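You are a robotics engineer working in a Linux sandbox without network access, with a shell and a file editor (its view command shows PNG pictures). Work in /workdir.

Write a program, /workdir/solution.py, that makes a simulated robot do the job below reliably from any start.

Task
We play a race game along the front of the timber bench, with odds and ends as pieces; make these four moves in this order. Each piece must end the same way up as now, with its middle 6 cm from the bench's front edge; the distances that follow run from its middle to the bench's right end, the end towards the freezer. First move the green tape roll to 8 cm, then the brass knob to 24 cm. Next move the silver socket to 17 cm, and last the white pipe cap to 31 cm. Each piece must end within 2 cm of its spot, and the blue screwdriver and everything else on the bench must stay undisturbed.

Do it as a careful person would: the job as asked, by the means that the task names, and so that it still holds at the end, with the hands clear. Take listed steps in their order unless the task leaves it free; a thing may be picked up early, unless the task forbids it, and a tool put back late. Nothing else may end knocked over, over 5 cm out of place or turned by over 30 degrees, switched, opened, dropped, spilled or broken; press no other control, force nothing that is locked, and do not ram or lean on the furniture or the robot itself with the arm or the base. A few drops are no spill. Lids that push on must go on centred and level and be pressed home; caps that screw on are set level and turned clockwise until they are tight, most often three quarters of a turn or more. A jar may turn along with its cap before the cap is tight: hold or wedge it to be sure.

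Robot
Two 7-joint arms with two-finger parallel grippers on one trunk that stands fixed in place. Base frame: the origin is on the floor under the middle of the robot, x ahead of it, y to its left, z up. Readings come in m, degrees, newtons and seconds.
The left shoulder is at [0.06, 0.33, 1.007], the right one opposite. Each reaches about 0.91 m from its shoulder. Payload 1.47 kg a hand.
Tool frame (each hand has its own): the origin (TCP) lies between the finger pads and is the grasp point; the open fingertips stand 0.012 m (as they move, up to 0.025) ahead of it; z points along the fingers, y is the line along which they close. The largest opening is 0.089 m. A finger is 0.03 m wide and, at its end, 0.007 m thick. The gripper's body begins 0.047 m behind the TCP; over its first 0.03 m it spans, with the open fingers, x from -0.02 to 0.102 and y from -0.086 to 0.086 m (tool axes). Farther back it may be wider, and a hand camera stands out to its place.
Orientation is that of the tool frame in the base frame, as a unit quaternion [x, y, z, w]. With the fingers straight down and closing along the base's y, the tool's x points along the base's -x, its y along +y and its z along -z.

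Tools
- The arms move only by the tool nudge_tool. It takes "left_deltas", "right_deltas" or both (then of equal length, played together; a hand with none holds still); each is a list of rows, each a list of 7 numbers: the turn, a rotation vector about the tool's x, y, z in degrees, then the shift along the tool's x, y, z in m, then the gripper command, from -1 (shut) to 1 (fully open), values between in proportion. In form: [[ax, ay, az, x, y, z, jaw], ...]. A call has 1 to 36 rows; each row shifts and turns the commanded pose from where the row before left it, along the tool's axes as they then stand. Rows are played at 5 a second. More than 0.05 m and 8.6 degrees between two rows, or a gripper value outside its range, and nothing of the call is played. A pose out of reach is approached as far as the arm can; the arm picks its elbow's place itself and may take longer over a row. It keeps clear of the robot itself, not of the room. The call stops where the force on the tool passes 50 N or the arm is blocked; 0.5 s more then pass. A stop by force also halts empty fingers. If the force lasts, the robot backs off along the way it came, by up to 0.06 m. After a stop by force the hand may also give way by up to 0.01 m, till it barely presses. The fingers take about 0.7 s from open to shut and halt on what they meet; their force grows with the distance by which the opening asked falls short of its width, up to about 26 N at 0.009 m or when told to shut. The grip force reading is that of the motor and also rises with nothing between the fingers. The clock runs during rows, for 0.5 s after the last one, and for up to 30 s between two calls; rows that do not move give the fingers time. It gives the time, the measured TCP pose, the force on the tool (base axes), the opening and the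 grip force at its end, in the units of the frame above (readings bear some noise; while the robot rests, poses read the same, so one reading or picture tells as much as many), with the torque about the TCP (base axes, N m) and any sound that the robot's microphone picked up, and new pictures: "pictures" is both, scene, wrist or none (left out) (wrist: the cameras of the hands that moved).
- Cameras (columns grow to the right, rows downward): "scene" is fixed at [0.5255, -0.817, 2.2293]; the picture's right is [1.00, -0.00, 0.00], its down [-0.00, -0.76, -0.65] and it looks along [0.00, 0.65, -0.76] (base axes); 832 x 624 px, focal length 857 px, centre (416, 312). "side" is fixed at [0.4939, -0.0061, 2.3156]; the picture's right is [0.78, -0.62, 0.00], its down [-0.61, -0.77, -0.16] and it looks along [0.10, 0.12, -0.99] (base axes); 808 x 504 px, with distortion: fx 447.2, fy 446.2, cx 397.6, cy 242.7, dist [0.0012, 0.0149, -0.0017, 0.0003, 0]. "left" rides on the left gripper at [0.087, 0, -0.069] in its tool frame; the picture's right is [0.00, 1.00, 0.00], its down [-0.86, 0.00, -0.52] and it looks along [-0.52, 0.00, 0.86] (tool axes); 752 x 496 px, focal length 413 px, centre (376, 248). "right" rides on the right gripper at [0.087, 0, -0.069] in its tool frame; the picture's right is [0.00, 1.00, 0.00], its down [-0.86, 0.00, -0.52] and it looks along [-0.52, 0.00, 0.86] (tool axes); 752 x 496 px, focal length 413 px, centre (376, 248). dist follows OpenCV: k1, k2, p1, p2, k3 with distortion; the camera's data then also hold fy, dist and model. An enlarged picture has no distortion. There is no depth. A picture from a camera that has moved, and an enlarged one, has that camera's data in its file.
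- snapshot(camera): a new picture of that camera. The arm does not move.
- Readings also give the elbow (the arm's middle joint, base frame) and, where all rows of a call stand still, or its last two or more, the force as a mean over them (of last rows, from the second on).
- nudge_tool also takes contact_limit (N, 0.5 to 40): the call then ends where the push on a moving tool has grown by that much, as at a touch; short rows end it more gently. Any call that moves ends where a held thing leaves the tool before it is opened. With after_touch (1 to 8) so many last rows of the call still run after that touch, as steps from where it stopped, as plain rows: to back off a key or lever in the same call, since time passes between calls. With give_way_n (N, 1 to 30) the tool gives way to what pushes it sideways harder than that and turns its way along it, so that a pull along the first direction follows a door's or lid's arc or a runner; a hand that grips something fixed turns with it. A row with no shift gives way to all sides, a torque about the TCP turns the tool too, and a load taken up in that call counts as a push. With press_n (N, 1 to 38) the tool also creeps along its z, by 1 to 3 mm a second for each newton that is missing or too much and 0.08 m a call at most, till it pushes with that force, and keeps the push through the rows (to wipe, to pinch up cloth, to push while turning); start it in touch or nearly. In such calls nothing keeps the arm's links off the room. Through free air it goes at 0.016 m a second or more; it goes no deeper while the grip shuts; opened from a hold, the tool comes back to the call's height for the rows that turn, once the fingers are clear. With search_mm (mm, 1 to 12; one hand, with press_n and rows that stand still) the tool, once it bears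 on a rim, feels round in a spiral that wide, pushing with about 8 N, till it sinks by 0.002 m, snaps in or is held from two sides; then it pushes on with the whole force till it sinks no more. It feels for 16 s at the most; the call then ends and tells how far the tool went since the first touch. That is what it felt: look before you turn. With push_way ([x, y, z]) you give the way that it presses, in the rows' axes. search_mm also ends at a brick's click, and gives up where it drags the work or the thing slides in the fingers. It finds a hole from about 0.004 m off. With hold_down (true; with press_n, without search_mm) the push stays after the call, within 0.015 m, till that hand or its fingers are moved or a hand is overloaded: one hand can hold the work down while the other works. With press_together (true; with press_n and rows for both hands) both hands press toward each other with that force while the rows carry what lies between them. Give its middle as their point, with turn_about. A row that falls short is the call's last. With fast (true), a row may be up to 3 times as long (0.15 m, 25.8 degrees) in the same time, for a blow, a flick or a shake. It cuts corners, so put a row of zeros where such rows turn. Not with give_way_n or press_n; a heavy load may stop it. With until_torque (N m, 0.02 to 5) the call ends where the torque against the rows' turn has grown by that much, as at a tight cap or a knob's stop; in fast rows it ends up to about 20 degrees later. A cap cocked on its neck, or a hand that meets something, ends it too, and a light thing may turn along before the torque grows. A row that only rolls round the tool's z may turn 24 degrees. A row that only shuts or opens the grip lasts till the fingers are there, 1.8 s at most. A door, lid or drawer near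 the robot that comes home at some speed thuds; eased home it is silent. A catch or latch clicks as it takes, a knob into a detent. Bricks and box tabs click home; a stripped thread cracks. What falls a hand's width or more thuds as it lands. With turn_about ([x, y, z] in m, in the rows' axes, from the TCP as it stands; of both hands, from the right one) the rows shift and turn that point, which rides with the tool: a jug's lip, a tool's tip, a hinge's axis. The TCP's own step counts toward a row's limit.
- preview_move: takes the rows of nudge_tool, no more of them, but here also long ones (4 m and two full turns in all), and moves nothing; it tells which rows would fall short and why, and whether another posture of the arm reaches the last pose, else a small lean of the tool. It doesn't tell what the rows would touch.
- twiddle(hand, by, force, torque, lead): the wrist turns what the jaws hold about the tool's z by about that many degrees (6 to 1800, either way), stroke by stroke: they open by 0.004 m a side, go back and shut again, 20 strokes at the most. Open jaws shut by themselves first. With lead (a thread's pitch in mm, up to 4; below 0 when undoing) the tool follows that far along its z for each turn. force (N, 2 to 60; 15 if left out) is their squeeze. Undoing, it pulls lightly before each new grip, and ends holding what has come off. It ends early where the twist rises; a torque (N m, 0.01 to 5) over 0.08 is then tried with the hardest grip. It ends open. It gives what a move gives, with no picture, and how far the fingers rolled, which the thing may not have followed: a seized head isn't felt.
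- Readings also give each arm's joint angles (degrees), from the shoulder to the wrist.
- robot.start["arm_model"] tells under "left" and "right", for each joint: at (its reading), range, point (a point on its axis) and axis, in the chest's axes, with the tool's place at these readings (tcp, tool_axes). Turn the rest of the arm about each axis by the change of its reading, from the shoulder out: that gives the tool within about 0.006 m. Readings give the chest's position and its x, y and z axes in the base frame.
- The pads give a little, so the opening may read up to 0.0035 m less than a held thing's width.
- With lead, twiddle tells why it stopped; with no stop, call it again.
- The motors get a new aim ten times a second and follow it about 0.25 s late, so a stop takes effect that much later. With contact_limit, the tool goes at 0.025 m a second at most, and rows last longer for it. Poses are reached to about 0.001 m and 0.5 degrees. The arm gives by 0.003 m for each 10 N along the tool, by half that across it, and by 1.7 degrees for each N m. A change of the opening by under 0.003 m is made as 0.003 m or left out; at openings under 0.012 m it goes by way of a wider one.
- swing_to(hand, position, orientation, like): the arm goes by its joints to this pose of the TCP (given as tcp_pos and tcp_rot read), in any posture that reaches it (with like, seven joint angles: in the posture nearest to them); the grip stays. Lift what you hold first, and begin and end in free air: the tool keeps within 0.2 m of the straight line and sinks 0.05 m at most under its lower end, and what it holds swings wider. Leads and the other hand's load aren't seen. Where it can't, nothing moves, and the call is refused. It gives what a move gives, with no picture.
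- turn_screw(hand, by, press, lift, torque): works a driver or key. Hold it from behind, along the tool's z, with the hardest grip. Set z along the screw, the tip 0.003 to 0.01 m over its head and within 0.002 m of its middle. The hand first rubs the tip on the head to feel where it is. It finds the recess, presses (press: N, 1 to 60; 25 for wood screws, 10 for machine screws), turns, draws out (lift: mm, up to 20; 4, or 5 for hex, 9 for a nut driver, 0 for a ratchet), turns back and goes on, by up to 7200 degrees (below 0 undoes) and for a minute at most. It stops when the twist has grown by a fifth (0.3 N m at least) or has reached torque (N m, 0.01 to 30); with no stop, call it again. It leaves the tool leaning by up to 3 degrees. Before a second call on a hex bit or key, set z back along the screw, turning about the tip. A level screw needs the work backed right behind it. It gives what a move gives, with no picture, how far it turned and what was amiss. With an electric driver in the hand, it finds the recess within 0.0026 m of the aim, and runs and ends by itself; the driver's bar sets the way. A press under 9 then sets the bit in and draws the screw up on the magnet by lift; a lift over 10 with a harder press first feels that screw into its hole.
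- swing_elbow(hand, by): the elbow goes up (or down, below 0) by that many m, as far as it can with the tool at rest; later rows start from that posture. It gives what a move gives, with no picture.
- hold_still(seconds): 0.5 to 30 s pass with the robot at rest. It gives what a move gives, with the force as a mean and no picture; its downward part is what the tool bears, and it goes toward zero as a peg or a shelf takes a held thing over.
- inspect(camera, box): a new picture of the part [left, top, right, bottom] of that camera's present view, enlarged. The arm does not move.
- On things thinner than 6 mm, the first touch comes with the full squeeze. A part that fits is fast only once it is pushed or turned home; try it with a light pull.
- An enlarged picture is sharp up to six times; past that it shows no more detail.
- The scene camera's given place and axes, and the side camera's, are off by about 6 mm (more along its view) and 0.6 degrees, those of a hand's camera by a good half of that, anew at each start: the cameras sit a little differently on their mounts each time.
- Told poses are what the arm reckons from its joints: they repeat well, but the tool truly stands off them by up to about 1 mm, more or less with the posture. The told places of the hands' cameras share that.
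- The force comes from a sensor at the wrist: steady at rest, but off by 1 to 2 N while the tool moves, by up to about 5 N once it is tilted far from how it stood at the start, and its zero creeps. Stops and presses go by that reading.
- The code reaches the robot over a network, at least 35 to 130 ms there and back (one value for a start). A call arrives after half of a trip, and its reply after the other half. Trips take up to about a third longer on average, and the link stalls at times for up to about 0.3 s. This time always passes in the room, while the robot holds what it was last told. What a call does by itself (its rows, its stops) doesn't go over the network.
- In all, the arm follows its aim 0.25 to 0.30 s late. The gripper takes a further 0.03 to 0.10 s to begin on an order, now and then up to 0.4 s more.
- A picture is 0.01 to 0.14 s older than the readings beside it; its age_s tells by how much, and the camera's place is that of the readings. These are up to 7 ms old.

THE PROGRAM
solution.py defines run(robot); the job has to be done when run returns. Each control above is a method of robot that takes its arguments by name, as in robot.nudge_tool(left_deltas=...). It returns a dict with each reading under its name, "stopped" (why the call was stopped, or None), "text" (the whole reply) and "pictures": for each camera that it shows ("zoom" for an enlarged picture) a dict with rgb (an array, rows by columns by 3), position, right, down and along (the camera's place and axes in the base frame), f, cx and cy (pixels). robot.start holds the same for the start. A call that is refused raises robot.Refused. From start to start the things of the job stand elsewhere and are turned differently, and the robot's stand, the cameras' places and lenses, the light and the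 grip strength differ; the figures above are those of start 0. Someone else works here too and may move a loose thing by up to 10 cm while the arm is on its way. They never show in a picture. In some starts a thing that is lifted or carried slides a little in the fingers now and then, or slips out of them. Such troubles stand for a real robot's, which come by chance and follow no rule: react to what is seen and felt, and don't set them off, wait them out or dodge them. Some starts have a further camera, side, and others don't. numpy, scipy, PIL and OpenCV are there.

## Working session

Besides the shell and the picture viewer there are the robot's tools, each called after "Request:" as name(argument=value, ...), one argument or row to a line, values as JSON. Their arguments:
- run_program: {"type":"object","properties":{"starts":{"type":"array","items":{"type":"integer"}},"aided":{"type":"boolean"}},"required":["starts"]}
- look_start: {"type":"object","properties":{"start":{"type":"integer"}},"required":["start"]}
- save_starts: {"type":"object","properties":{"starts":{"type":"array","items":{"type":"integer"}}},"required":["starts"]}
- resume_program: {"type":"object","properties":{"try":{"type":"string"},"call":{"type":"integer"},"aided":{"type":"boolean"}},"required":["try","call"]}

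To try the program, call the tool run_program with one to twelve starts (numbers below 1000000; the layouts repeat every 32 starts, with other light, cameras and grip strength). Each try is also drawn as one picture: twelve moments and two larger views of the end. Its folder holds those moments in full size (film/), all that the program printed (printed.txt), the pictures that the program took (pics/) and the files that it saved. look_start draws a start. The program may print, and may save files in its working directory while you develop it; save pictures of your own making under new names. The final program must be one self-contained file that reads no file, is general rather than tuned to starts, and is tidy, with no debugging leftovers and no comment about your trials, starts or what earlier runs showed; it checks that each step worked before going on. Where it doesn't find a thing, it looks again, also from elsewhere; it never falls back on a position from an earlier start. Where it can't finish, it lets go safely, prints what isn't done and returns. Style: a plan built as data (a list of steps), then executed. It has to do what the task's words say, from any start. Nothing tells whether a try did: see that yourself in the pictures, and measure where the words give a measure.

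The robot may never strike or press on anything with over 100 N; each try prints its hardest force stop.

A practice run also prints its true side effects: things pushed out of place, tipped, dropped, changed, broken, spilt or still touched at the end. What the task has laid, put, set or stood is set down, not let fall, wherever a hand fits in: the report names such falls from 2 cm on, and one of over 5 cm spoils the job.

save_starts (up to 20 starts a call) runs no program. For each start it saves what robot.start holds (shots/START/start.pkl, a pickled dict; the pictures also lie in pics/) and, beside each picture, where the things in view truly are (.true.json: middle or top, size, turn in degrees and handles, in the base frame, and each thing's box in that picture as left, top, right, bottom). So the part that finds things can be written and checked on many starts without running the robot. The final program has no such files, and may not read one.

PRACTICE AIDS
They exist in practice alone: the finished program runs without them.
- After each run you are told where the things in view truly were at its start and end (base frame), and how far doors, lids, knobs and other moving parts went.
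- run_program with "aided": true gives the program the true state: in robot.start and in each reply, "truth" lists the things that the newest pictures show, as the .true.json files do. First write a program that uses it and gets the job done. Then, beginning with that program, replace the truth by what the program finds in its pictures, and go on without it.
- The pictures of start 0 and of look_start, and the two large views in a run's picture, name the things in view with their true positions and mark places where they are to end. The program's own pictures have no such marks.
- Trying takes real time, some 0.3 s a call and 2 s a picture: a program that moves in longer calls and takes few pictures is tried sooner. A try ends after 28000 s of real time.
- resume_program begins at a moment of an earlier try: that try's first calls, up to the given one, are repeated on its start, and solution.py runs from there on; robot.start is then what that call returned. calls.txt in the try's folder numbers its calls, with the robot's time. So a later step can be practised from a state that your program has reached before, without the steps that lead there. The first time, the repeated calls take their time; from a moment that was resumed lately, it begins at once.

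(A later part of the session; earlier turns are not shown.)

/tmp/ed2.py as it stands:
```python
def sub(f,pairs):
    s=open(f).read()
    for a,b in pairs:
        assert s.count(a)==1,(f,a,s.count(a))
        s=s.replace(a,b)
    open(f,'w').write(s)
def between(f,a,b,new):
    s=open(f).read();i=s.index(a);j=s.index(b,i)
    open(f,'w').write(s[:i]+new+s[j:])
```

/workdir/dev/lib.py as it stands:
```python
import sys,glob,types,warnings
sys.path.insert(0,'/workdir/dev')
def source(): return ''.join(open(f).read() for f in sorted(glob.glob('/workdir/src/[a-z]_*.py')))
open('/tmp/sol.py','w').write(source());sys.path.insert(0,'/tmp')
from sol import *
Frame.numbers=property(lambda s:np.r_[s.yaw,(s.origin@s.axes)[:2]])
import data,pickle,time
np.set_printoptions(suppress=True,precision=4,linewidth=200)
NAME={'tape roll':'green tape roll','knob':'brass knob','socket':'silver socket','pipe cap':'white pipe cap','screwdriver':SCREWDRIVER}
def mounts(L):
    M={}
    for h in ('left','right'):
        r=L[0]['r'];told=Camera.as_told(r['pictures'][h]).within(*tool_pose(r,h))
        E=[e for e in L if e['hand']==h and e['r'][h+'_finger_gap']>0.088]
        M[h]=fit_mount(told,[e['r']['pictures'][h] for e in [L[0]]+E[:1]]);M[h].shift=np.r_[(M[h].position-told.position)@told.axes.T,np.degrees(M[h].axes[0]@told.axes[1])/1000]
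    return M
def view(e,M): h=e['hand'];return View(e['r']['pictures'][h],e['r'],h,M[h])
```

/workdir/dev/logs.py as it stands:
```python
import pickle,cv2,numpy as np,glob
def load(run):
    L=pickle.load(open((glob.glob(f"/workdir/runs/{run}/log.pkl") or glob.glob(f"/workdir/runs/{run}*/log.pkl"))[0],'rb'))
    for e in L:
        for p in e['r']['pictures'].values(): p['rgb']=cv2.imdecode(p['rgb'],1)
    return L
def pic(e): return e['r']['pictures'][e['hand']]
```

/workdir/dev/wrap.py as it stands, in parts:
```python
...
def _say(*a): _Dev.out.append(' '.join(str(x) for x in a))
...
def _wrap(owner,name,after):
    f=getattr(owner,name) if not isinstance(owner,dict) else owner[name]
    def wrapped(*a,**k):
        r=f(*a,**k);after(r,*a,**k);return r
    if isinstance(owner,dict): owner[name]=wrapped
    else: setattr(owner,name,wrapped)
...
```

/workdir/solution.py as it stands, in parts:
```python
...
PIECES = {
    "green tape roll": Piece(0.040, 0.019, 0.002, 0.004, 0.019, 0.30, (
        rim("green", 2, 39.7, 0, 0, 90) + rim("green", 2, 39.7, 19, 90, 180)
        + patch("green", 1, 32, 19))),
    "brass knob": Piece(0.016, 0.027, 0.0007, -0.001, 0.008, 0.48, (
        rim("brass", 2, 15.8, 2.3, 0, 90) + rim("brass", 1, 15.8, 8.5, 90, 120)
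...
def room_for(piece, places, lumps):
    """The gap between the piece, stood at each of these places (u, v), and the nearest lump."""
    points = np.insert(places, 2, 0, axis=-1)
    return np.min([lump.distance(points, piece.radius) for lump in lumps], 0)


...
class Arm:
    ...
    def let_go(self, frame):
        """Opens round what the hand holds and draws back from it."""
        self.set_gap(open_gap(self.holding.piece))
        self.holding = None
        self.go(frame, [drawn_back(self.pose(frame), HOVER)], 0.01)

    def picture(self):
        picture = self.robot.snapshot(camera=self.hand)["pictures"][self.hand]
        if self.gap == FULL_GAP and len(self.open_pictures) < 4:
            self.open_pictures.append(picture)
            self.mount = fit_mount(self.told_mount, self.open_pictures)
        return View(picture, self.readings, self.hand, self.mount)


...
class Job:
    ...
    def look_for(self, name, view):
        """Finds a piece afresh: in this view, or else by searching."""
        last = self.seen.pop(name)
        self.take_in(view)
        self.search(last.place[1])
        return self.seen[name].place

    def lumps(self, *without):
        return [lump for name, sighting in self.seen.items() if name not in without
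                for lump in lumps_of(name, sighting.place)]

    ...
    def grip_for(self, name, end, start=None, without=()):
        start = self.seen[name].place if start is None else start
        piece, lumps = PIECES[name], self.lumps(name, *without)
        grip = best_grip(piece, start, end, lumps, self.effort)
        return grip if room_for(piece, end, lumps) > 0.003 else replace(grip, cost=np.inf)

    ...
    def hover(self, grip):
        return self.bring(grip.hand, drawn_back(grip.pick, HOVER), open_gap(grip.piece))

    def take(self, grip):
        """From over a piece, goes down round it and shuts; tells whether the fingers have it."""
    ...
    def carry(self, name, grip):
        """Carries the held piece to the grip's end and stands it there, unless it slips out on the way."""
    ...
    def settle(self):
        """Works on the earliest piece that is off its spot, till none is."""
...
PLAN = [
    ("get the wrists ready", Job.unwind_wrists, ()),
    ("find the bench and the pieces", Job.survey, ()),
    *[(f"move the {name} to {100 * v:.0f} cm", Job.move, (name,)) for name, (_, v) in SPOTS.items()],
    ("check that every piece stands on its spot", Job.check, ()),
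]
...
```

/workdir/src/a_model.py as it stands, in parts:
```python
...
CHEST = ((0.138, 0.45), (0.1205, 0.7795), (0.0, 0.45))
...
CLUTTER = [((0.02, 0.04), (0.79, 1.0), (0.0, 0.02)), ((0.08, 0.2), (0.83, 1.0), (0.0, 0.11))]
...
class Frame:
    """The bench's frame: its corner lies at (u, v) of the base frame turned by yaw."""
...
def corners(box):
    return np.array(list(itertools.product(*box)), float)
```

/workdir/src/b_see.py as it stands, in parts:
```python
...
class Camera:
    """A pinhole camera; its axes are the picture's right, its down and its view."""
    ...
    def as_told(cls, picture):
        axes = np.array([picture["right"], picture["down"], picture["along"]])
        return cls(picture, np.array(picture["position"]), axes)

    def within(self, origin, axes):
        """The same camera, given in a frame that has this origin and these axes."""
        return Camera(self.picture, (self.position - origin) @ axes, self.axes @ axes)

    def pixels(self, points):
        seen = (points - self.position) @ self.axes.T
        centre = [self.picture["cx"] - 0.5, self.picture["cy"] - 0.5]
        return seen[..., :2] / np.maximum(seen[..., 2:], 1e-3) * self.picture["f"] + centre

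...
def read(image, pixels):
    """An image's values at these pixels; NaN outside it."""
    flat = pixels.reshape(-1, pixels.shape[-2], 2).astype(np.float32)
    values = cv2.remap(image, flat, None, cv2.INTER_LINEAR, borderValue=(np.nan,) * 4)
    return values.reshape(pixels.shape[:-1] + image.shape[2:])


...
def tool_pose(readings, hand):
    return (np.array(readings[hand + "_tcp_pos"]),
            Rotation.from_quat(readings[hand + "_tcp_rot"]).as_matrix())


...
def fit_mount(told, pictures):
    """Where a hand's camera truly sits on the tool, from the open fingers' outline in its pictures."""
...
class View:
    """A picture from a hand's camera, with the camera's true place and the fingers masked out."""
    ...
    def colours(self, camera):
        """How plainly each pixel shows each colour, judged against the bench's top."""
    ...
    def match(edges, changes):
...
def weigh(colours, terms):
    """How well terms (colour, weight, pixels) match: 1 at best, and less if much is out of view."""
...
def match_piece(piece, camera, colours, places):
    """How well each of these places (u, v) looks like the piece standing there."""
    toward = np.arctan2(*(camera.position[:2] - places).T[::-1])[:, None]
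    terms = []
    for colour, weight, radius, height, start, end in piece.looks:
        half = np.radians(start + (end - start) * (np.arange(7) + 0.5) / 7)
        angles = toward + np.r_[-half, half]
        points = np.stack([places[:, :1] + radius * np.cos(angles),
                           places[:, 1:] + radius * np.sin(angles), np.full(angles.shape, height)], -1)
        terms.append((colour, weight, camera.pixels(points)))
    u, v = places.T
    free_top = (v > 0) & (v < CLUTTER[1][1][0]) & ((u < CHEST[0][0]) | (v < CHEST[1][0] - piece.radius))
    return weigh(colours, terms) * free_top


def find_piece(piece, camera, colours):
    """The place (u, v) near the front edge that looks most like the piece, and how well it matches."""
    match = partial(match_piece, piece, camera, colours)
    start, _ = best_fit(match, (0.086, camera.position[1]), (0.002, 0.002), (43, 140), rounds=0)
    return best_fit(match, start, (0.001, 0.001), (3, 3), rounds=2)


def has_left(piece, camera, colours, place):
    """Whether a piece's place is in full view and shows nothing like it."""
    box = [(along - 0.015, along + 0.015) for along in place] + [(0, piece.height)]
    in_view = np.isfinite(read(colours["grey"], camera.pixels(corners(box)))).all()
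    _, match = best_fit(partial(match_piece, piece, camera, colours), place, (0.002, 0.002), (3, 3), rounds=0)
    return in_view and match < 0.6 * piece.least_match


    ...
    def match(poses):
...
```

Request:
run_program(
  starts=[1022,1030,1018,2001,2002,2003,2004,2005,2006,2007,2008,2009],
  aided=true,
)

```text
start 1022: the program ran to its end; ended at 135 s after 64 calls; force stops 0; side effects: none; picture: runs/027_start1022/film.png
truly, at the start (base frame, m): tape roll middle [0.689, -0.081, 1.08], turned 0.0 degrees; cabinet knob middle [0.614, 0.018, 1.083], turned -19.0 degrees; socket middle [0.614, -0.091, 1.085], turned 69.0 degrees; pipe cap middle [0.657, 0.079, 1.081], turned 83.0 degrees; screwdriver middle [0.644, 0.269, 1.085], turned -126.0 degrees
truly, at the end (base frame, m): tape roll middle [0.64, -0.311, 1.08], turned -10.0 degrees; cabinet knob middle [0.642, -0.15, 1.083], turned -18.0 degrees; socket middle [0.641, -0.22, 1.085], turned 65.0 degrees; pipe cap middle [0.64, -0.081, 1.081], turned 68.0 degrees; screwdriver middle [0.644, 0.269, 1.085], turned -126.0 degrees; screwdriver middle [0.61, 0.5, 1.085], turned -90.0 degrees
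truly, parts that move: black chest second drawer slides from 0 (shut) to 213 (open) mm: 0 at the start, 0 to 0 on the way, 0 at the end; black chest third drawer slides from 0 (shut) to 213 (open) mm: 0 at the start, 0 to 0 on the way, 0 at the end; black chest bottom drawer slides from 0 (shut) to 213 (open) mm: 0 at the start, 0 to 0 on the way, 0 at the end; black chest fourth drawer slides from 0 (shut) to 213 (open) mm: 0 at the start, 0 to 0 on the way, 0 at the end; black chest top drawer slides from 0 (shut) to 213 (open) mm: 0 at the start, 0 to 0 on the way, 0 at the end
All four pieces stand on their spots.
calls 64 clock 135.4 cpu 22 stops 0 awk 0 frame -0.13 [ 0.5796 -0.3891]

start 1030: the program ran to its end; ended at 151 s after 66 calls; force stops 0; side effects: none; picture: runs/027_start1030/film.png
truly, at the start (base frame, m): tape roll middle [0.686, -0.155, 1.08], turned 2.0 degrees; cabinet knob middle [0.692, -0.073, 1.083], turned -118.0 degrees; socket middle [0.677, 0.041, 1.085], turned -146.0 degrees; pipe cap middle [0.609, 0.177, 1.081], turned 154.0 degrees; screwdriver middle [0.689, 0.317, 1.085], turned 101.0 degrees
truly, at the end (base frame, m): tape roll middle [0.64, -0.309, 1.08], turned -8.0 degrees; cabinet knob middle [0.642, -0.15, 1.083], turned -118.0 degrees; socket middle [0.642, -0.22, 1.085], turned -167.0 degrees; pipe cap middle [0.638, -0.079, 1.081], turned 141.0 degrees; screwdriver middle [0.689, 0.317, 1.085], turned 101.0 degrees; screwdriver middle [0.61, 0.5, 1.085], turned -90.0 degrees
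truly, parts that move: black chest second drawer slides from 0 (shut) to 213 (open) mm: 0 at the start, 0 to 0 on the way, 0 at the end; black chest third drawer slides from 0 (shut) to 213 (open) mm: 0 at the start, 0 to 0 on the way, 0 at the end; black chest bottom drawer slides from 0 (shut) to 213 (open) mm: -0 at the start, -0 to -0 on the way, -0 at the end; black chest fourth drawer slides from 0 (shut) to 213 (open) mm: 0 at the start, 0 to 0 on the way, 0 at the end; black chest top drawer slides from 0 (shut) to 213 (open) mm: 0 at the start, 0 to 0 on the way, 0 at the end
All four pieces stand on their spots.
calls 66 clock 151.1 cpu 23 stops 1 awk 0 frame -0.17 [ 0.5802 -0.3874]

start 1018: the program ran to its end; ended at 149 s after 67 calls; force stops 0; side effects: none; picture: runs/027_start1018/film.png
truly, at the start (base frame, m): tape roll middle [0.504, 0.422, 1.08], turned 138.0 degrees; cabinet knob middle [0.401, 0.47, 1.083], turned -172.0 degrees; socket middle [0.309, 0.535, 1.085], turned 54.0 degrees; pipe cap middle [0.426, 0.552, 1.081], turned -88.0 degrees; screwdriver middle [0.218, 0.633, 1.085], turned 128.0 degrees; hardware pack middle [0.12, 0.898, 1.125], turned -31.0 degrees; screwdriver middle [0.042, 0.82, 1.085], turned -45.0 degrees; black chest second drawer middle [0.485, 0.641, 1.22], slid to 0.0 (shut 0.0, open 0.213); black chest third drawer middle [0.486, 0.642, 1.305], slid to 0.0 (shut 0.0, open 0.213); black chest bottom drawer middle [0.484, 0.64, 1.126], slid to 0.0 (shut 0.0, open 0.213); black chest fourth drawer middle [0.489, 0.645, 1.377], slid to 0.0 (shut 0.0, open 0.213); black chest top drawer middle [0.489, 0.645, 1.436], slid to 0.0 (shut 0.0, open 0.213); work glove middle [0.443,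 0.825, 1.496], turned -45.0 degrees; work glove middle [0.443, 0.827, 1.523], turned -42.0 degrees
truly, at the end (base frame, m): tape roll middle [0.637, 0.271, 1.08], turned 139.0 degrees; cabinet knob middle [0.524, 0.383, 1.083], turned -177.0 degrees; socket middle [0.571, 0.333, 1.085], turned -5.0 degrees; pipe cap middle [0.474, 0.435, 1.081], turned -89.0 degrees; screwdriver middle [0.218, 0.633, 1.085], turned 128.0 degrees; black chest second drawer middle [0.485, 0.641, 1.22], slid to 0.0 (shut 0.0, open 0.213); black chest third drawer middle [0.486, 0.642, 1.305], slid to 0.0 (shut 0.0, open 0.213); black chest bottom drawer middle [0.484, 0.64, 1.126], slid to 0.0 (shut 0.0, open 0.213); black chest fourth drawer middle [0.489, 0.645, 1.377], slid to 0.0 (shut 0.0, open 0.213); black chest top drawer middle [0.489, 0.645, 1.436], slid to 0.0 (shut 0.0, open 0.213)
truly, parts that move: black chest second drawer slides from 0 (shut) to 213 (open) mm: 0 at the start, 0 to 0 on the way, 0 at the end; black chest third drawer slides from 0 (shut) to 213 (open) mm: 0 at the start, 0 to 0 on the way, 0 at the end; black chest bottom drawer slides from 0 (shut) to 213 (open) mm: 0 at the start, 0 to 0 on the way, 0 at the end; black chest fourth drawer slides from 0 (shut) to 213 (open) mm: 0 at the start, 0 to 0 on the way, 0 at the end; black chest top drawer slides from 0 (shut) to 213 (open) mm: 0 at the start, 0 to 0 on the way, 0 at the end
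All four pieces stand on their spots.
calls 67 clock 148.9 cpu 25 stops 0 awk 0 frame 45.04 [ 0.5789 -0.3392]

start 2001: the program ran to its end; ended at 147 s after 65 calls; force stops 0; side effects: none; picture: runs/027_start2001/film.png
truly, at the start (base frame, m): tape roll middle [0.695, -0.169, 1.079], turned 75.0 degrees; cabinet knob middle [0.675, 0.006, 1.083], turned -13.0 degrees; socket middle [0.734, -0.001, 1.085], turned 101.0 degrees; pipe cap middle [0.732, 0.263, 1.081], turned -151.0 degrees; screwdriver middle [0.67, 0.271, 1.085], turned -95.0 degrees
truly, at the end (base frame, m): tape roll middle [0.691, -0.31, 1.08], turned 65.0 degrees; cabinet knob middle [0.69, -0.149, 1.083], turned -18.0 degrees; socket middle [0.692, -0.22, 1.085], turned 100.0 degrees; pipe cap middle [0.692, -0.081, 1.081], turned -178.0 degrees; screwdriver middle [0.67, 0.271, 1.085], turned -95.0 degrees; screwdriver middle [0.66, 0.5, 1.085], turned -90.0 degrees
truly, parts that move: black chest second drawer slides from 0 (shut) to 213 (open) mm: 0 at the start, 0 to 0 on the way, 0 at the end; black chest third drawer slides from 0 (shut) to 213 (open) mm: 0 at the start, 0 to 0 on the way, 0 at the end; black chest bottom drawer slides from 0 (shut) to 213 (open) mm: 0 at the start, 0 to 0 on the way, 0 at the end; black chest fourth drawer slides from 0 (shut) to 213 (open) mm: 0 at the start, 0 to 0 on the way, 0 at the end; black chest top drawer slides from 0 (shut) to 213 (open) mm: 0 at the start, 0 to 0 on the way, 0 at the end
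All four pieces stand on their spots.
calls 65 clock 146.7 cpu 24 stops 0 awk 0 frame -0.1 [ 0.6292 -0.389 ]

start 2002: the program ran to its end; ended at 146 s after 67 calls; force stops 0; side effects: none; picture: runs/027_start2002/film.png
truly, at the start (base frame, m): tape roll middle [0.679, -0.141, 1.08], turned 34.0 degrees; cabinet knob middle [0.647, -0.038, 1.083], turned -124.0 degrees; socket middle [0.663, 0.084, 1.085], turned -79.0 degrees; pipe cap middle [0.693, 0.222, 1.081], turned -150.0 degrees; screwdriver middle [0.63, 0.237, 1.085], turned -90.0 degrees
truly, at the end (base frame, m): tape roll middle [0.64, -0.311, 1.08], turned 24.0 degrees; cabinet knob middle [0.642, -0.15, 1.083], turned -124.0 degrees; socket middle [0.639, -0.221, 1.085], turned -94.0 degrees; pipe cap middle [0.64, -0.08, 1.081], turned -151.0 degrees; screwdriver middle [0.63, 0.237, 1.085], turned -90.0 degrees; screwdriver middle [0.61, 0.5, 1.085], turned -90.0 degrees
truly, parts that move: black chest second drawer slides from 0 (shut) to 213 (open) mm: 0 at the start, 0 to 0 on the way, 0 at the end; black chest third drawer slides from 0 (shut) to 213 (open) mm: 0 at the start, 0 to 0 on the way, 0 at the end; black chest bottom drawer slides from 0 (shut) to 213 (open) mm: 0 at the start, 0 to 0 on the way, 0 at the end; black chest fourth drawer slides from 0 (shut) to 213 (open) mm: 0 at the start, 0 to 0 on the way, 0 at the end; black chest top drawer slides from 0 (shut) to 213 (open) mm: 0 at the start, 0 to 0 on the way, 0 at the end
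All four pieces stand on their spots.
calls 67 clock 145.7 cpu 24 stops 0 awk 0 frame -0.32 [ 0.5798 -0.3863]

start 2003: the program ran to its end; ended at 130 s after 63 calls; force stops 0; side effects: none; picture: runs/027_start2003/film.png
truly, at the start (base frame, m): tape roll middle [0.57, -0.174, 1.08], turned -56.0 degrees; cabinet knob middle [0.566, 0.006, 1.083], turned -144.0 degrees; socket middle [0.635, 0.019, 1.085], turned 28.0 degrees; pipe cap middle [0.628, 0.076, 1.081], turned -15.0 degrees; screwdriver middle [0.585, 0.247, 1.085], turned -127.0 degrees; black chest second drawer middle [0.746, 0.01, 1.22], slid to 0.0 (shut 0.0, open 0.213); black chest third drawer middle [0.748, 0.01, 1.305], slid to 0.0 (shut 0.0, open 0.213); black chest bottom drawer middle [0.745, 0.01, 1.126], slid to 0.0 (shut 0.0, open 0.213); black chest fourth drawer middle [0.751, 0.01, 1.377], slid to 0.0 (shut 0.0, open 0.213); black chest top drawer middle [0.752, 0.01, 1.436], slid to 0.0 (shut 0.0, open 0.213)
truly, at the end (base frame, m): tape roll middle [0.59, -0.363, 1.08], turned -71.0 degrees; cabinet knob middle [0.592, -0.202, 1.083], turned -143.0 degrees; socket middle [0.59, -0.272, 1.085], turned 2.0 degrees; pipe cap middle [0.592, -0.132, 1.081], turned -24.0 degrees; screwdriver middle [0.585, 0.247, 1.085], turned -127.0 degrees; screwdriver middle [0.56, 0.45, 1.085], turned -90.0 degrees; hardware pack middle [0.67, 0.45, 1.125], turned -76.0 degrees; shop rag middle [0.594, 0.65, 1.071], its own corners [[0.541, 0.749, 1.071], [0.549, 0.55, 1.071], [0.554, 0.548, 1.073], [0.542, 0.746, 1.074]], 52% lying open
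truly, parts that move: black chest second drawer slides from 0 (shut) to 213 (open) mm: 0 at the start, 0 to 0 on the way, 0 at the end; black chest third drawer slides from 0 (shut) to 213 (open) mm: 0 at the start, 0 to 0 on the way, 0 at the end; black chest bottom drawer slides from 0 (shut) to 213 (open) mm: 0 at the start, 0 to 0 on the way, 0 at the end; black chest fourth drawer slides from 0 (shut) to 213 (open) mm: 0 at the start, 0 to 0 on the way, 0 at the end; black chest top drawer slides from 0 (shut) to 213 (open) mm: 0 at the start, 0 to 0 on the way, 0 at the end
All four pieces stand on their spots.
calls 63 clock 129.6 cpu 24 stops 0 awk 0 frame 0.03 [ 0.53   -0.4414]

start 2004: the program ran to its end; ended at 132 s after 66 calls; force stops 0; side effects: none; picture: runs/027_start2004/film.png
truly, at the start (base frame, m): tape roll middle [0.617, -0.135, 1.08], turned -4.0 degrees; cabinet knob middle [0.581, -0.013, 1.083], turned -11.0 degrees; socket middle [0.65, -0.04, 1.085], turned 76.0 degrees; pipe cap middle [0.564, 0.045, 1.081], turned -80.0 degrees; screwdriver middle [0.584, 0.199, 1.085], turned 107.0 degrees; black chest second drawer middle [0.746, 0.06, 1.22], slid to 0.0 (shut 0.0, open 0.213); black chest third drawer middle [0.748, 0.06, 1.305], slid to 0.0 (shut 0.0, open 0.213)
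truly, at the end (base frame, m): tape roll middle [0.592, -0.313, 1.08], turned 16.0 degrees; cabinet knob middle [0.591, -0.152, 1.083], turned -1.0 degrees; socket middle [0.59, -0.222, 1.085], turned 71.0 degrees; pipe cap middle [0.592, -0.081, 1.081], turned -79.0 degrees; screwdriver middle [0.584, 0.199, 1.085], turned 107.0 degrees; screwdriver middle [0.56, 0.5, 1.085], turned -90.0 degrees; hardware pack middle [0.67, 0.5, 1.125], turned -76.0 degrees
truly, parts that move: black chest second drawer slides from 0 (shut) to 213 (open) mm: 0 at the start, 0 to 0 on the way, 0 at the end; black chest third drawer slides from 0 (shut) to 213 (open) mm: 0 at the start, 0 to 0 on the way, 0 at the end; black chest bottom drawer slides from 0 (shut) to 213 (open) mm: 0 at the start, 0 to 0 on the way, 0 at the end; black chest fourth drawer slides from 0 (shut) to 213 (open) mm: 0 at the start, 0 to 0 on the way, 0 at the end; black chest top drawer slides from 0 (shut) to 213 (open) mm: 0 at the start, 0 to 0 on the way, 0 at the end
All four pieces stand on their spots.
calls 66 clock 132.2 cpu 25 stops 0 awk 0 frame -0.3 [ 0.5297 -0.389 ]

start 2005: the program ran to its end; ended at 144 s after 65 calls; force stops 0; side effects: none; picture: runs/027_start2005/film.png
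truly, at the start (base frame, m): tape roll middle [0.625, -0.226, 1.08], turned 92.0 degrees; cabinet knob middle [0.618, -0.043, 1.083], turned 147.0 degrees; socket middle [0.609, 0.226, 1.085], turned 105.0 degrees; pipe cap middle [0.691, -0.048, 1.081], turned 116.0 degrees; screwdriver middle [0.665, 0.18, 1.085], turned -90.0 degrees
truly, at the end (base frame, m): tape roll middle [0.639, -0.312, 1.08], turned 82.0 degrees; cabinet knob middle [0.642, -0.152, 1.083], turned 147.0 degrees; socket middle [0.643, -0.222, 1.085], turned 70.0 degrees; pipe cap middle [0.643, -0.082, 1.081], turned 112.0 degrees; screwdriver middle [0.665, 0.18, 1.085], turned -90.0 degrees; screwdriver middle [0.61, 0.5, 1.085], turned -90.0 degrees
truly, parts that move: black chest second drawer slides from 0 (shut) to 213 (open) mm: 0 at the start, 0 to 0 on the way, 0 at the end; black chest third drawer slides from 0 (shut) to 213 (open) mm: 0 at the start, 0 to 0 on the way, 0 at the end; black chest bottom drawer slides from 0 (shut) to 213 (open) mm: 0 at the start, 0 to 0 on the way, 0 at the end; black chest fourth drawer slides from 0 (shut) to 213 (open) mm: 0 at the start, 0 to 0 on the way, 0 at the end; black chest top drawer slides from 0 (shut) to 213 (open) mm: 0 at the start, 0 to 0 on the way, 0 at the end
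All four pieces stand on their spots.
calls 65 clock 143.9 cpu 23 stops 0 awk 0 frame -0.04 [ 0.5805 -0.3921]

start 2006: the program ran to its end; ended at 142 s after 68 calls; force stops 0; side effects: none; picture: runs/027_start2006/film.png
truly, at the start (base frame, m): tape roll middle [0.668, -0.091, 1.08], turned 124.0 degrees; cabinet knob middle [0.662, 0.008, 1.083], turned -83.0 degrees; socket middle [0.628, 0.127, 1.085], turned 97.0 degrees; pipe cap middle [0.688, 0.24, 1.081], turned 84.0 degrees; screwdriver middle [0.63, 0.292, 1.085], turned -90.0 degrees; black chest second drawer middle [0.796, 0.11, 1.22], slid to 0.0 (shut 0.0, open 0.213); black chest third drawer middle [0.798, 0.11, 1.305], slid to 0.0 (shut 0.0, open 0.213)
truly, at the end (base frame, m): tape roll middle [0.641, -0.26, 1.08], turned 114.0 degrees; cabinet knob middle [0.642, -0.1, 1.083], turned -82.0 degrees; socket middle [0.639, -0.169, 1.085], turned 95.0 degrees; pipe cap middle [0.641, -0.028, 1.081], turned 83.0 degrees; screwdriver middle [0.63, 0.292, 1.085], turned -90.0 degrees; screwdriver middle [0.61, 0.55, 1.085], turned -90.0 degrees
truly, parts that move: black chest second drawer slides from 0 (shut) to 213 (open) mm: 0 at the start, 0 to 0 on the way, 0 at the end; black chest third drawer slides from 0 (shut) to 213 (open) mm: 0 at the start, 0 to 0 on the way, 0 at the end; black chest bottom drawer slides from 0 (shut) to 213 (open) mm: 0 at the start, 0 to 0 on the way, 0 at the end; black chest fourth drawer slides from 0 (shut) to 213 (open) mm: 0 at the start, 0 to 0 on the way, 0 at the end; black chest top drawer slides from 0 (shut) to 213 (open) mm: 0 at the start, 0 to 0 on the way, 0 at the end
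All four pieces stand on their spots.
calls 68 clock 142.3 cpu 26 stops 0 awk 0 frame -0.09 [ 0.5795 -0.3385]

start 2007: the program ran to its end; ended at 138 s after 68 calls; force stops 0; side effects: none; picture: runs/027_start2007/film.png
truly, at the start (base frame, m): tape roll middle [0.627, -0.09, 1.08], turned -24.0 degrees; cabinet knob middle [0.64, 0.01, 1.083], turned 68.0 degrees; socket middle [0.615, 0.106, 1.085], turned -21.0 degrees; pipe cap middle [0.579, 0.019, 1.081], turned -20.0 degrees; screwdriver middle [0.58, 0.261, 1.085], turned -90.0 degrees; black chest second drawer middle [0.746, 0.06, 1.22], slid to 0.0 (shut 0.0, open 0.213); black chest third drawer middle [0.748, 0.06, 1.305], slid to 0.0 (shut 0.0, open 0.213)
truly, at the end (base frame, m): tape roll middle [0.593, -0.312, 1.08], turned -33.0 degrees; cabinet knob middle [0.59, -0.15, 1.083], turned 70.0 degrees; socket middle [0.59, -0.22, 1.085], turned -42.0 degrees; pipe cap middle [0.592, -0.08, 1.081], turned -21.0 degrees; screwdriver middle [0.58, 0.261, 1.085], turned -90.0 degrees; screwdriver middle [0.56, 0.5, 1.085], turned -90.0 degrees; hardware pack middle [0.67, 0.5, 1.125], turned -76.0 degrees
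truly, parts that move: black chest second drawer slides from 0 (shut) to 213 (open) mm: 0 at the start, 0 to 0 on the way, 0 at the end; black chest third drawer slides from 0 (shut) to 213 (open) mm: 0 at the start, 0 to 0 on the way, 0 at the end; black chest bottom drawer slides from 0 (shut) to 213 (open) mm: 0 at the start, 0 to 0 on the way, 0 at the end; black chest fourth drawer slides from 0 (shut) to 213 (open) mm: 0 at the start, 0 to 0 on the way, 0 at the end; black chest top drawer slides from 0 (shut) to 213 (open) mm: 0 at the start, 0 to 0 on the way, 0 at the end
All four pieces stand on their spots.
calls 68 clock 138.4 cpu 26 stops 1 awk 0 frame 0.04 [ 0.5299 -0.3909]

start 2008: the program ran to its end; ended at 147 s after 65 calls; force stops 0; side effects: none; picture: runs/027_start2008/film.png
truly, at the start (base frame, m): tape roll middle [0.63, -0.073, 1.079], turned -166.0 degrees; cabinet knob middle [0.669, 0.033, 1.083], turned -17.0 degrees; socket middle [0.649, 0.142, 1.085], turned -85.0 degrees; pipe cap middle [0.698, 0.263, 1.081], turned -106.0 degrees; screwdriver middle [0.63, 0.323, 1.085], turned -90.0 degrees
truly, at the end (base frame, m): tape roll middle [0.641, -0.262, 1.08], turned -175.0 degrees; cabinet knob middle [0.643, -0.101, 1.083], turned -33.0 degrees; socket middle [0.641, -0.172, 1.085], turned -101.0 degrees; pipe cap middle [0.641, -0.031, 1.081], turned -114.0 degrees; screwdriver middle [0.63, 0.323, 1.085], turned -90.0 degrees; screwdriver middle [0.61, 0.55, 1.085], turned -90.0 degrees
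truly, parts that move: black chest second drawer slides from 0 (shut) to 213 (open) mm: 0 at the start, 0 to 0 on the way, 0 at the end; black chest third drawer slides from 0 (shut) to 213 (open) mm: 0 at the start, 0 to 0 on the way, 0 at the end; black chest bottom drawer slides from 0 (shut) to 213 (open) mm: 0 at the start, 0 to 0 on the way, 0 at the end; black chest fourth drawer slides from 0 (shut) to 213 (open) mm: 0 at the start, 0 to 0 on the way, 0 at the end; black chest top drawer slides from 0 (shut) to 213 (open) mm: 0 at the start, 0 to 0 on the way, 0 at the end
All four pieces stand on their spots.
calls 65 clock 146.6 cpu 24 stops 0 awk 0 frame -0.23 [ 0.5805 -0.3394]

start 2009: the program ran to its end; ended at 141 s after 66 calls; force stops 0; side effects: none; picture: runs/027_start2009/film.png
truly, at the start (base frame, m): tape roll middle [0.618, -0.121, 1.08], turned 139.0 degrees; cabinet knob middle [0.56, 0.045, 1.083], turned -156.0 degrees; socket middle [0.646, 0.036, 1.085], turned 110.0 degrees; pipe cap middle [0.58, 0.137, 1.081], turned 158.0 degrees; screwdriver middle [0.572, 0.317, 1.085], turned -86.0 degrees; black chest third drawer middle [0.748, 0.11, 1.305], slid to 0.0 (shut 0.0, open 0.213); black chest second drawer middle [0.746, 0.11, 1.22], slid to 0.0 (shut 0.0, open 0.213)
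truly, at the end (base frame, m): tape roll middle [0.59, -0.263, 1.08], turned 135.0 degrees; cabinet knob middle [0.591, -0.102, 1.083], turned -157.0 degrees; socket middle [0.591, -0.172, 1.085], turned 109.0 degrees; pipe cap middle [0.591, -0.033, 1.081], turned 157.0 degrees; screwdriver middle [0.572, 0.317, 1.085], turned -86.0 degrees; screwdriver middle [0.56, 0.55, 1.085], turned -90.0 degrees; hardware pack middle [0.67, 0.55, 1.125], turned -76.0 degrees
truly, parts that move: black chest third drawer slides from 0 (shut) to 213 (open) mm: 0 at the start, 0 to 0 on the way, 0 at the end; black chest second drawer slides from 0 (shut) to 213 (open) mm: 0 at the start, 0 to 0 on the way, 0 at the end; black chest bottom drawer slides from 0 (shut) to 213 (open) mm: 0 at the start, 0 to 0 on the way, 0 at the end; black chest fourth drawer slides from 0 (shut) to 213 (open) mm: 0 at the start, 0 to 0 on the way, 0 at the end; black chest top drawer slides from 0 (shut) to 213 (open) mm: 0 at the start, 0 to 0 on the way, 0 at the end
All four pieces stand on their spots.
calls 66 clock 140.8 cpu 24 stops 1 awk 0 frame -0.03 [ 0.5292 -0.342 ]
```

```bash
cd /workdir && python dev/digest.py 027_ | cut -c1-190; cat > dev/block_tail.py <<'E'

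def _shift(job,name,end):
    end=np.array(end)
    for _ in range(3):
        grip=job.grip_for(name,end)
        if grip.cost==np.inf: print('staging: no grip',name,end);return
        job.hover(grip);job.look_for(name,job.arms[grip.hand].picture())
        grip=job.grip_for(name,end);job.hover(grip);arm=job.arms[grip.hand]
        if job.take(grip): job.carry(name,grip)
        arm.let_go(job.frame)
        if np.linalg.norm(job.look_for(name,arm.picture())-end)<0.01: return
def _block(job):
    _shift(job,'white pipe cap',(0.07,0.06));_shift(job,'silver socket',(0.064,0.249))
def _hide(job):
    old=job.seen['brass knob'];s=job.seen['silver socket'].place
    spots=[p for p in ([0.11,s[1]],[0.112,s[1]-0.04],[0.11,0.31],[0.11,0.19]) if room_for(PIECES['brass knob'],np.array(p),job.lumps('brass knob'))>0.015]
    _shift(job,'brass knob',spots[0]);job.seen['brass knob']=old
    _say('   HIDDEN at',spots[0]);job.turns.append('silver socket');job.settle()
_t=[]
_wrap(Job,'carry',lambda r,s,name,grip:_t.append(f"{name.split()[-1]}>{grip.end.round(2).tolist()}"))
PLAN[2:2]=[('block',_block,())]
PLAN[5]=('hide',_hide,())
PLAN.append(('tell',lambda job:print(' '.join(_t)),()))
E
cat src/[a-z]_*.py dev/wrap.py dev/block_tail.py > solution.py
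```

```text
027_start1018 snaps 19 j7min -136.0 err {'roll': 2.7, 'knob': 3.1, 'socket': 3.3, 'cap': 2.9, 'driver': 2.4}
     #14 bring/travel roll [0.076, 0.281, 0.01]->[0.059, 0.255, 0.01] tilt 0
     #43 snap move/settle/attempt/look_for/search/view_of/picture
027_start1022 snaps 17 j7min -175.0 err {'roll': 2.5, 'socket': 2.7, 'knob': 2.1, 'cap': 2.5, 'driver': 0.7}
027_start1030 snaps 17 j7min -166.0 err {'roll': 2.2, 'knob': 2.5, 'socket': 240.5, 'cap': 1.9, 'driver': 3.0}
     #20 carry/set_down STOP the force on the tool changed by as much at [0.061, 0.08, 0.035] gap 0.0795 F[-0.0, -0.0, -0.0]
     #36 snap see socket q0.78 err   39.3 -237.3
027_start2001 snaps 17 j7min -176.0 err {'roll': 3.2, 'knob': 3.4, 'socket': 5.9, 'cap': 3.6, 'driver': 0.1}
027_start2002 snaps 18 j7min -167.0 err {'roll': 3.9, 'knob': 3.4, 'socket': 2.6, 'cap': 4.6, 'driver': 2.2}
     #55 snap move/settle/attempt/look_for/search/view_of/picture
027_start2003 snaps 17 j7min -166.0 err {'roll': 1.4, 'knob': 1.7, 'socket': 1.1, 'cap': 2.2, 'driver': 0.8}
027_start2004 snaps 19 j7min -166.0 err {'roll': 5.4, 'socket': 3.4, 'knob': 2.7, 'cap': 3.3, 'driver': 3.7}
     #14 bring/travel roll [0.088, 0.257, 0.01]->[0.062, 0.302, 0.01] tilt 0
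     #14 bring/travel roll [0.062, 0.302, 0.01]->[0.059, 0.307, 0.01] tilt 0
     #16 bring/travel roll [0.059, 0.307, 0.01]->[0.054, 0.316, 0.01] tilt 0
027_start2005 snaps 17 j7min -174.0 err {'roll': 1.5, 'cap': 2.2, 'knob': 2.5, 'socket': 1.9, 'driver': 3.7}
027_start2006 snaps 19 j7min -169.0 err {'roll': 1.7, 'knob': 1.8, 'socket': 2.6, 'cap': 5.3, 'driver': 0.9}
     #38 bring/travel socket [0.048, 0.466, 0.015]->[0.081, 0.417, 0.015] tilt 0
     #38 bring/travel socket [0.081, 0.417, 0.015]->[0.082, 0.414, 0.015] tilt 0
     #40 bring/travel socket [0.082, 0.414, 0.015]->[0.097, 0.392, 0.015] tilt 0
027_start2007 snaps 19 j7min -164.0 err {'roll': 1.5, 'knob': 1.5, 'socket': 2.4, 'cap': 2.0, 'driver': 2.2}
     #20 carry/set_down STOP the force on the tool changed by as much at [0.064, 0.08, 0.033] gap 0.0781 F[-1.0, -0.0, -1.0]
     #28 bring/travel knob [0.11, 0.4, 0.013]->[0.088, 0.346, 0.013] tilt 0
     #30 bring/travel knob [0.088, 0.346, 0.014]->[0.072, 0.31, 0.013] tilt 0
027_start2008 snaps 17 j7min -173.0 err {'roll': 3.2, 'knob': 2.1, 'socket': 1.5, 'cap': 2.3, 'driver': 2.1}
027_start2009 snaps 18 j7min -172.0 err {'roll': 3.1, 'socket': 3.5, 'knob': 3.7, 'cap': 2.7, 'driver': 0.8}
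     #14 bring/travel roll [0.089, 0.221, 0.01]->[0.062, 0.27, 0.01] tilt 0
     #14 bring/travel roll [0.062, 0.27, 0.01]->[0.055, 0.281, 0.01] tilt 0
     #34 carry/set_down STOP the force on the tool changed by as much at [0.065, 0.24, 0.042] gap 0.0276 F[0.0, -0.0, 1.0]
```

Request:
run_program(
  starts=[2016,2020,2023,2015],
  aided=true,
)

```text
start 2016: the program ran to its end; ended at 255 s after 110 calls; force stops 0; side effects: none; picture: runs/028_start2016/film.png
truly, at the start (base frame, m): tape roll middle [0.655, -0.098, 1.08], turned -96.0 degrees; cabinet knob middle [0.601, 0.09, 1.083], turned -65.0 degrees; socket middle [0.696, 0.01, 1.085], turned -60.0 degrees; pipe cap middle [0.684, 0.369, 1.081], turned 83.0 degrees; screwdriver middle [0.621, 0.249, 1.085], turned 88.0 degrees
truly, at the end (base frame, m): tape roll middle [0.639, -0.26, 1.08], turned -107.0 degrees; cabinet knob middle [0.64, -0.1, 1.083], turned -52.0 degrees; socket middle [0.64, -0.171, 1.085], turned -60.0 degrees; pipe cap middle [0.642, -0.03, 1.081], turned 53.0 degrees; screwdriver middle [0.621, 0.249, 1.085], turned 88.0 degrees; screwdriver middle [0.61, 0.55, 1.085], turned -90.0 degrees
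truly, parts that move: black chest second drawer slides from 0 (shut) to 213 (open) mm: 0 at the start, 0 to 0 on the way, 0 at the end; black chest third drawer slides from 0 (shut) to 213 (open) mm: 0 at the start, 0 to 0 on the way, 0 at the end; black chest bottom drawer slides from 0 (shut) to 213 (open) mm: 0 at the start, 0 to 0 on the way, 0 at the end; black chest fourth drawer slides from 0 (shut) to 213 (open) mm: 0 at the start, 0 to 0 on the way, 0 at the end; black chest top drawer slides from 0 (shut) to 213 (open) mm: 0 at the start, 0 to 0 on the way, 0 at the end
staging: no grip silver socket [0.064 0.249]
cap>[0.07, 0.06] cap>[0.09, 0.42] roll>[0.06, 0.08] knob>[0.06, 0.24] knob>[0.11, 0.19] socket>[0.06, 0.17] knob>[0.06, 0.24] cap>[0.06, 0.31]
All four pieces stand on their spots.
calls 110 clock 255.3 cpu 53 stops 0 awk 0 frame 0.17 [ 0.5794 -0.3421]

start 2020: the program ran to its end; ended at 258 s after 105 calls; force stops 0; side effects: none; picture: runs/028_start2020/film.png
truly, at the start (base frame, m): tape roll middle [0.672, -0.05, 1.08], turned -177.0 degrees; cabinet knob middle [0.682, 0.035, 1.083], turned -180.0 degrees; socket middle [0.733, 0.181, 1.085], turned 61.0 degrees; pipe cap middle [0.736, 0.27, 1.081], turned 167.0 degrees; screwdriver middle [0.68, 0.246, 1.085], turned -90.0 degrees
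truly, at the end (base frame, m): tape roll middle [0.688, -0.309, 1.08], turned 170.0 degrees; cabinet knob middle [0.69, -0.151, 1.083], turned -159.0 degrees; socket middle [0.687, -0.219, 1.085], turned 40.0 degrees; pipe cap middle [0.692, -0.081, 1.081], turned 137.0 degrees; screwdriver middle [0.68, 0.246, 1.085], turned -90.0 degrees; screwdriver middle [0.66, 0.5, 1.085], turned -90.0 degrees
truly, parts that move: black chest second drawer slides from 0 (shut) to 213 (open) mm: 0 at the start, 0 to 0 on the way, 0 at the end; black chest bottom drawer slides from 0 (shut) to 213 (open) mm: 0 at the start, 0 to 0 on the way, -0 at the end; black chest third drawer slides from 0 (shut) to 213 (open) mm: 0 at the start, 0 to 0 on the way, 0 at the end; black chest fourth drawer slides from 0 (shut) to 213 (open) mm: 0 at the start, 0 to 0 on the way, 0 at the end; black chest top drawer slides from 0 (shut) to 213 (open) mm: 0 at the start, 0 to 0 on the way, 0 at the end
staging: no grip white pipe cap [0.07 0.06]
socket>[0.06, 0.25] roll>[0.06, 0.08] socket>[0.09, 0.48] knob>[0.06, 0.24] knob>[0.11, 0.31] socket>[0.06, 0.17] knob>[0.06, 0.24] cap>[0.06, 0.31]
All four pieces stand on their spots.
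calls 105 clock 258.1 cpu 60 stops 0 awk 0 frame 0.06 [ 0.6309 -0.3912]

start 2023: the program ran to its end; ended at 164 s after 72 calls; force stops 0; side effects: none; picture: runs/028_start2023/film.png
truly, at the start (base frame, m): tape roll middle [0.542, 0.42, 1.08], turned 146.0 degrees; cabinet knob middle [0.353, 0.487, 1.083], turned -133.0 degrees; socket middle [0.35, 0.585, 1.085], turned 111.0 degrees; pipe cap middle [0.433, 0.542, 1.081], turned -149.0 degrees; screwdriver middle [0.225, 0.666, 1.085], turned -45.0 degrees; black chest second drawer middle [0.485, 0.641, 1.22], slid to 0.0 (shut 0.0, open 0.213); black chest third drawer middle [0.486, 0.642, 1.305], slid to 0.0 (shut 0.0, open 0.213); black chest bottom drawer middle [0.484, 0.64, 1.126], slid to 0.0 (shut 0.0, open 0.213); black chest fourth drawer middle [0.489, 0.645, 1.377], slid to 0.0 (shut 0.0, open 0.213)
truly, at the end (base frame, m): tape roll middle [0.636, 0.268, 1.08], turned 146.0 degrees; cabinet knob middle [0.522, 0.382, 1.083], turned -133.0 degrees; socket middle [0.573, 0.334, 1.085], turned 102.0 degrees; pipe cap middle [0.475, 0.435, 1.081], turned -171.0 degrees; screwdriver middle [0.225, 0.666, 1.085], turned -45.0 degrees; black chest second drawer middle [0.485, 0.641, 1.22], slid to 0.0 (shut 0.0, open 0.213); black chest third drawer middle [0.486, 0.642, 1.305], slid to 0.0 (shut 0.0, open 0.213); black chest bottom drawer middle [0.484, 0.64, 1.126], slid to 0.0 (shut 0.0, open 0.213); black chest fourth drawer middle [0.489, 0.645, 1.377], slid to 0.0 (shut 0.0, open 0.213); black chest top drawer middle [0.489, 0.645, 1.436], slid to 0.0 (shut 0.0, open 0.213)
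truly, parts that move: black chest second drawer slides from 0 (shut) to 213 (open) mm: 0 at the start, 0 to 0 on the way, 0 at the end; black chest third drawer slides from 0 (shut) to 213 (open) mm: 0 at the start, 0 to 0 on the way, 0 at the end; black chest bottom drawer slides from 0 (shut) to 213 (open) mm: 0 at the start, 0 to 0 on the way, 0 at the end; black chest fourth drawer slides from 0 (shut) to 213 (open) mm: 0 at the start, 0 to 0 on the way, 0 at the end; black chest top drawer slides from 0 (shut) to 213 (open) mm: 0 at the start, 0 to 0 on the way, 0 at the end
staging: no grip silver socket [0.064 0.249]
staging: no grip brass knob [0.112  0.4636]
cap>[0.07, 0.06] roll>[0.06, 0.08] knob>[0.06, 0.24] socket>[0.06, 0.17] cap>[0.06, 0.31]
All four pieces stand on their spots.
calls 72 clock 164.4 cpu 39 stops 0 awk 0 frame 45.08 [ 0.5783 -0.3395]

start 2015: the program ran to its end; ended at 250 s after 111 calls; force stops 0; side effects: none; picture: runs/028_start2015/film.png
truly, at the start (base frame, m): tape roll middle [0.401, -0.59, 1.08], turned -164.0 degrees; cabinet knob middle [0.484, -0.47, 1.083], turned -112.0 degrees; socket middle [0.546, -0.39, 1.085], turned 179.0 degrees; pipe cap middle [0.793, -0.254, 1.081], turned 167.0 degrees; screwdriver middle [0.664, -0.297, 1.085], turned -135.0 degrees
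truly, at the end (base frame, m): tape roll middle [0.305, -0.672, 1.08], turned 176.0 degrees; cabinet knob middle [0.419, -0.56, 1.083], turned -136.0 degrees; socket middle [0.369, -0.609, 1.085], turned 169.0 degrees; pipe cap middle [0.468, -0.51, 1.081], turned 164.0 degrees; screwdriver middle [0.664, -0.297, 1.085], turned -135.0 degrees; black chest second drawer middle [0.676, -0.52, 1.22], slid to 0.0 (shut 0.0, open 0.213); black chest third drawer middle [0.677, -0.521, 1.305], slid to 0.0 (shut 0.0, open 0.213); black chest bottom drawer middle [0.676, -0.52, 1.126], slid to 0.0 (shut 0.0, open 0.213); black chest fourth drawer middle [0.68, -0.524, 1.377], slid to 0.0 (shut 0.0, open 0.213)
truly, parts that move: black chest second drawer slides from 0 (shut) to 213 (open) mm: 0 at the start, 0 to 0 on the way, 0 at the end; black chest third drawer slides from 0 (shut) to 213 (open) mm: 0 at the start, 0 to 0 on the way, 0 at the end; black chest bottom drawer slides from 0 (shut) to 213 (open) mm: 0 at the start, 0 to 0 on the way, 0 at the end; black chest fourth drawer slides from 0 (shut) to 213 (open) mm: 0 at the start, 0 to 0 on the way, 0 at the end; black chest top drawer slides from 0 (shut) to 213 (open) mm: 0 at the start, 0 to 0 on the way, 0 at the end
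staging: no grip silver socket [0.064 0.249]
cap>[0.07, 0.06] cap>[0.09, 0.39] roll>[0.06, 0.08] knob>[0.06, 0.24] knob>[0.11, 0.45] socket>[0.06, 0.17] knob>[0.06, 0.24] cap>[0.06, 0.31]
All four pieces stand on their spots.
calls 111 clock 249.7 cpu 54 stops 1 awk 0 frame -45.07 [ 0.6305 -0.3389]
```

```bash
cd /workdir && for s in 2016 2020 2015; do grep -A4 HIDDEN runs/028_start$s/dev.txt | cut -c1-125 | grep -v TRUTH; done; python - <<'E'
import glob,re,numpy as np
for f in sorted(glob.glob('/workdir/runs/02[2-8]_*/dev.txt')+glob.glob('/workdir/runs/01[468]_*/dev.txt')):
    last=''
    for l in open(f):
        if 'snap' in l: last=l.strip()[-45:]
        m=re.match(r' +see (.*?) \[(.*?)\] q(\S+) err \[(.*?)\] ?(.*)',l)
        if m and 'rej' not in m[5] and 'driver' not in l and np.linalg.norm(np.array(m[4].split(),float))>25 and '207' not in f and '023_' not in f: print(f.split('/')[-2],last,m[1],m[2],m[3])
E
```

```text
   HIDDEN at [0.11, 0.19]
   TRIP silver socket right c3.8 [0.117 0.351] [0.06 0.17] [ 0.108  0.351  0.031 35.     0.   ] [ 0.051  0.17   0.031 35.    
72 177s r nudge settle/attempt/hover/bring/travel 9 [ 0.0767  0.3503  0.0762 34.7    -0.4   ]  gap 0.0445 F [0.2 0.1 0.2] j [
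73 snap right settle/attempt/picture
      see silver socket [0.1172 0.3503] q0.96 err [0.6 0.2] 
   HIDDEN at [0.11, 0.31]
   TRIP silver socket right c1.9 [0.091 0.48 ] [0.06 0.17] [ 0.081  0.477  0.03  45.    15.   ] [ 0.049  0.171  0.03  45.    
67 160s r nudge settle/attempt/hover/bring/travel 8 [ 0.0376  0.4658  0.0736 45.     14.9   ]  gap 0.0444 F [1.  0.3 0.1] j [
68 snap right settle/attempt/picture
      see silver socket [0.091  0.4792] q0.92 err [ 3.8 -0.2] 
   HIDDEN at [0.11, np.float64(0.44906705917379564)]
   TRIP silver socket right c0.0 [0.031 0.449] [0.06 0.17] [ 0.03   0.449  0.03  25.     0.   ] [  0.059   0.17    0.03   25.
69 166s r nudge settle/attempt/hover/bring/travel 6 [ 0.0087  0.4497  0.0747 25.      0.2   ]  gap 0.046 F [ 0.2  0.  -0.1] j
70 snap right settle/attempt/picture
      see brass knob [0.1092 0.4487] q0.40 err [-2.  -0.7] (rejected)
027_start1030 36 snap left move/settle/attempt/picture silver socket 0.136  0.1931 0.78
028_start2016 23 snap left picture silver socket 0.137 0.153 0.76
```

```bash
cd /workdir && python - <<'E'
exec(open('/tmp/ed2.py').read())
sub('src/b_see.py',[('''    free_top = (v > 0) & (v < CLUTTER[1][1][0]) & ((u < CHEST[0][0]) | (v < CHEST[1][0] - piece.radius))
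    return weigh(colours, terms) * free_top
''','''    off_chest = (u < CHEST[0][0] - 0.007) | (v < CHEST[1][0] - piece.radius)
    return weigh(colours, terms) * (off_chest & (v > 0) & (v < CLUTTER[1][1][0]))
''')])
E
cat > /tmp/t051.py <<'E'
import sys;sys.path.insert(0,'/workdir/dev')
from lib import *
import json,cv2
d='/workdir/runs/021_start1022/pics/'
def pic(n):
    j=json.load(open(d+n+'.json'));j['rgb']=cv2.imread(d+n+'.png')[...,::-1].copy();return j
p0=pic('000_right');print({k:v for k,v in p0.items() if k!='rgb'})
import logs
r0=logs.load('022_start1022')[0]['r'];told=Camera.as_told(p0).within(*tool_pose(r0,'right'));M=fit_mount(told,[p0,pic('004_right'),pic('006_right')])
F=Frame(0,0.58,-0.39)
for n,gap in(('048_right',0.089),('051_right',0.046)):
    p=pic(n);c=Camera.as_told(p);A=c.axes.T@told.axes;o=c.position-A@told.position
    v=View(p,{'right_tcp_pos':o,'right_tcp_rot':Rotation.from_matrix(A).as_quat(),'right_finger_gap':gap},'right',M)
    cam=v.camera.within(F.origin,F.axes);col=v.colours(cam);P=PIECES['brass knob']
    print(n,'has_left',has_left(P,cam,col,np.array([0.06,0.24])),find_piece(P,cam,col),cam.pixels(corners([(0.045,0.075),(0.225,0.255),(0,0.027)])).round()[:,0])
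E
python /tmp/t051.py
```

```text
{'position': [0.2365, -0.2224, 1.3256], 'right': [-0.0008, 1.0, -0.0017], 'down': [0.857, 0.0016, 0.5153], 'along': [0.5153, -0.001, -0.857], 'f': 413.4, 'cx': 376.0, 'cy': 248.0, 'age_s': 0.101}
048_right has_left False (array([0.0592, 0.2379]), np.float64(0.9942789097948532)) [363. 362. 412. 415. 360. 359. 406. 408.]
051_right has_left False (array([0.0902, 0.2964]), np.float64(0.2935773012361356)) [204. 188. 272. 263. 225. 213. 285. 278.]
```

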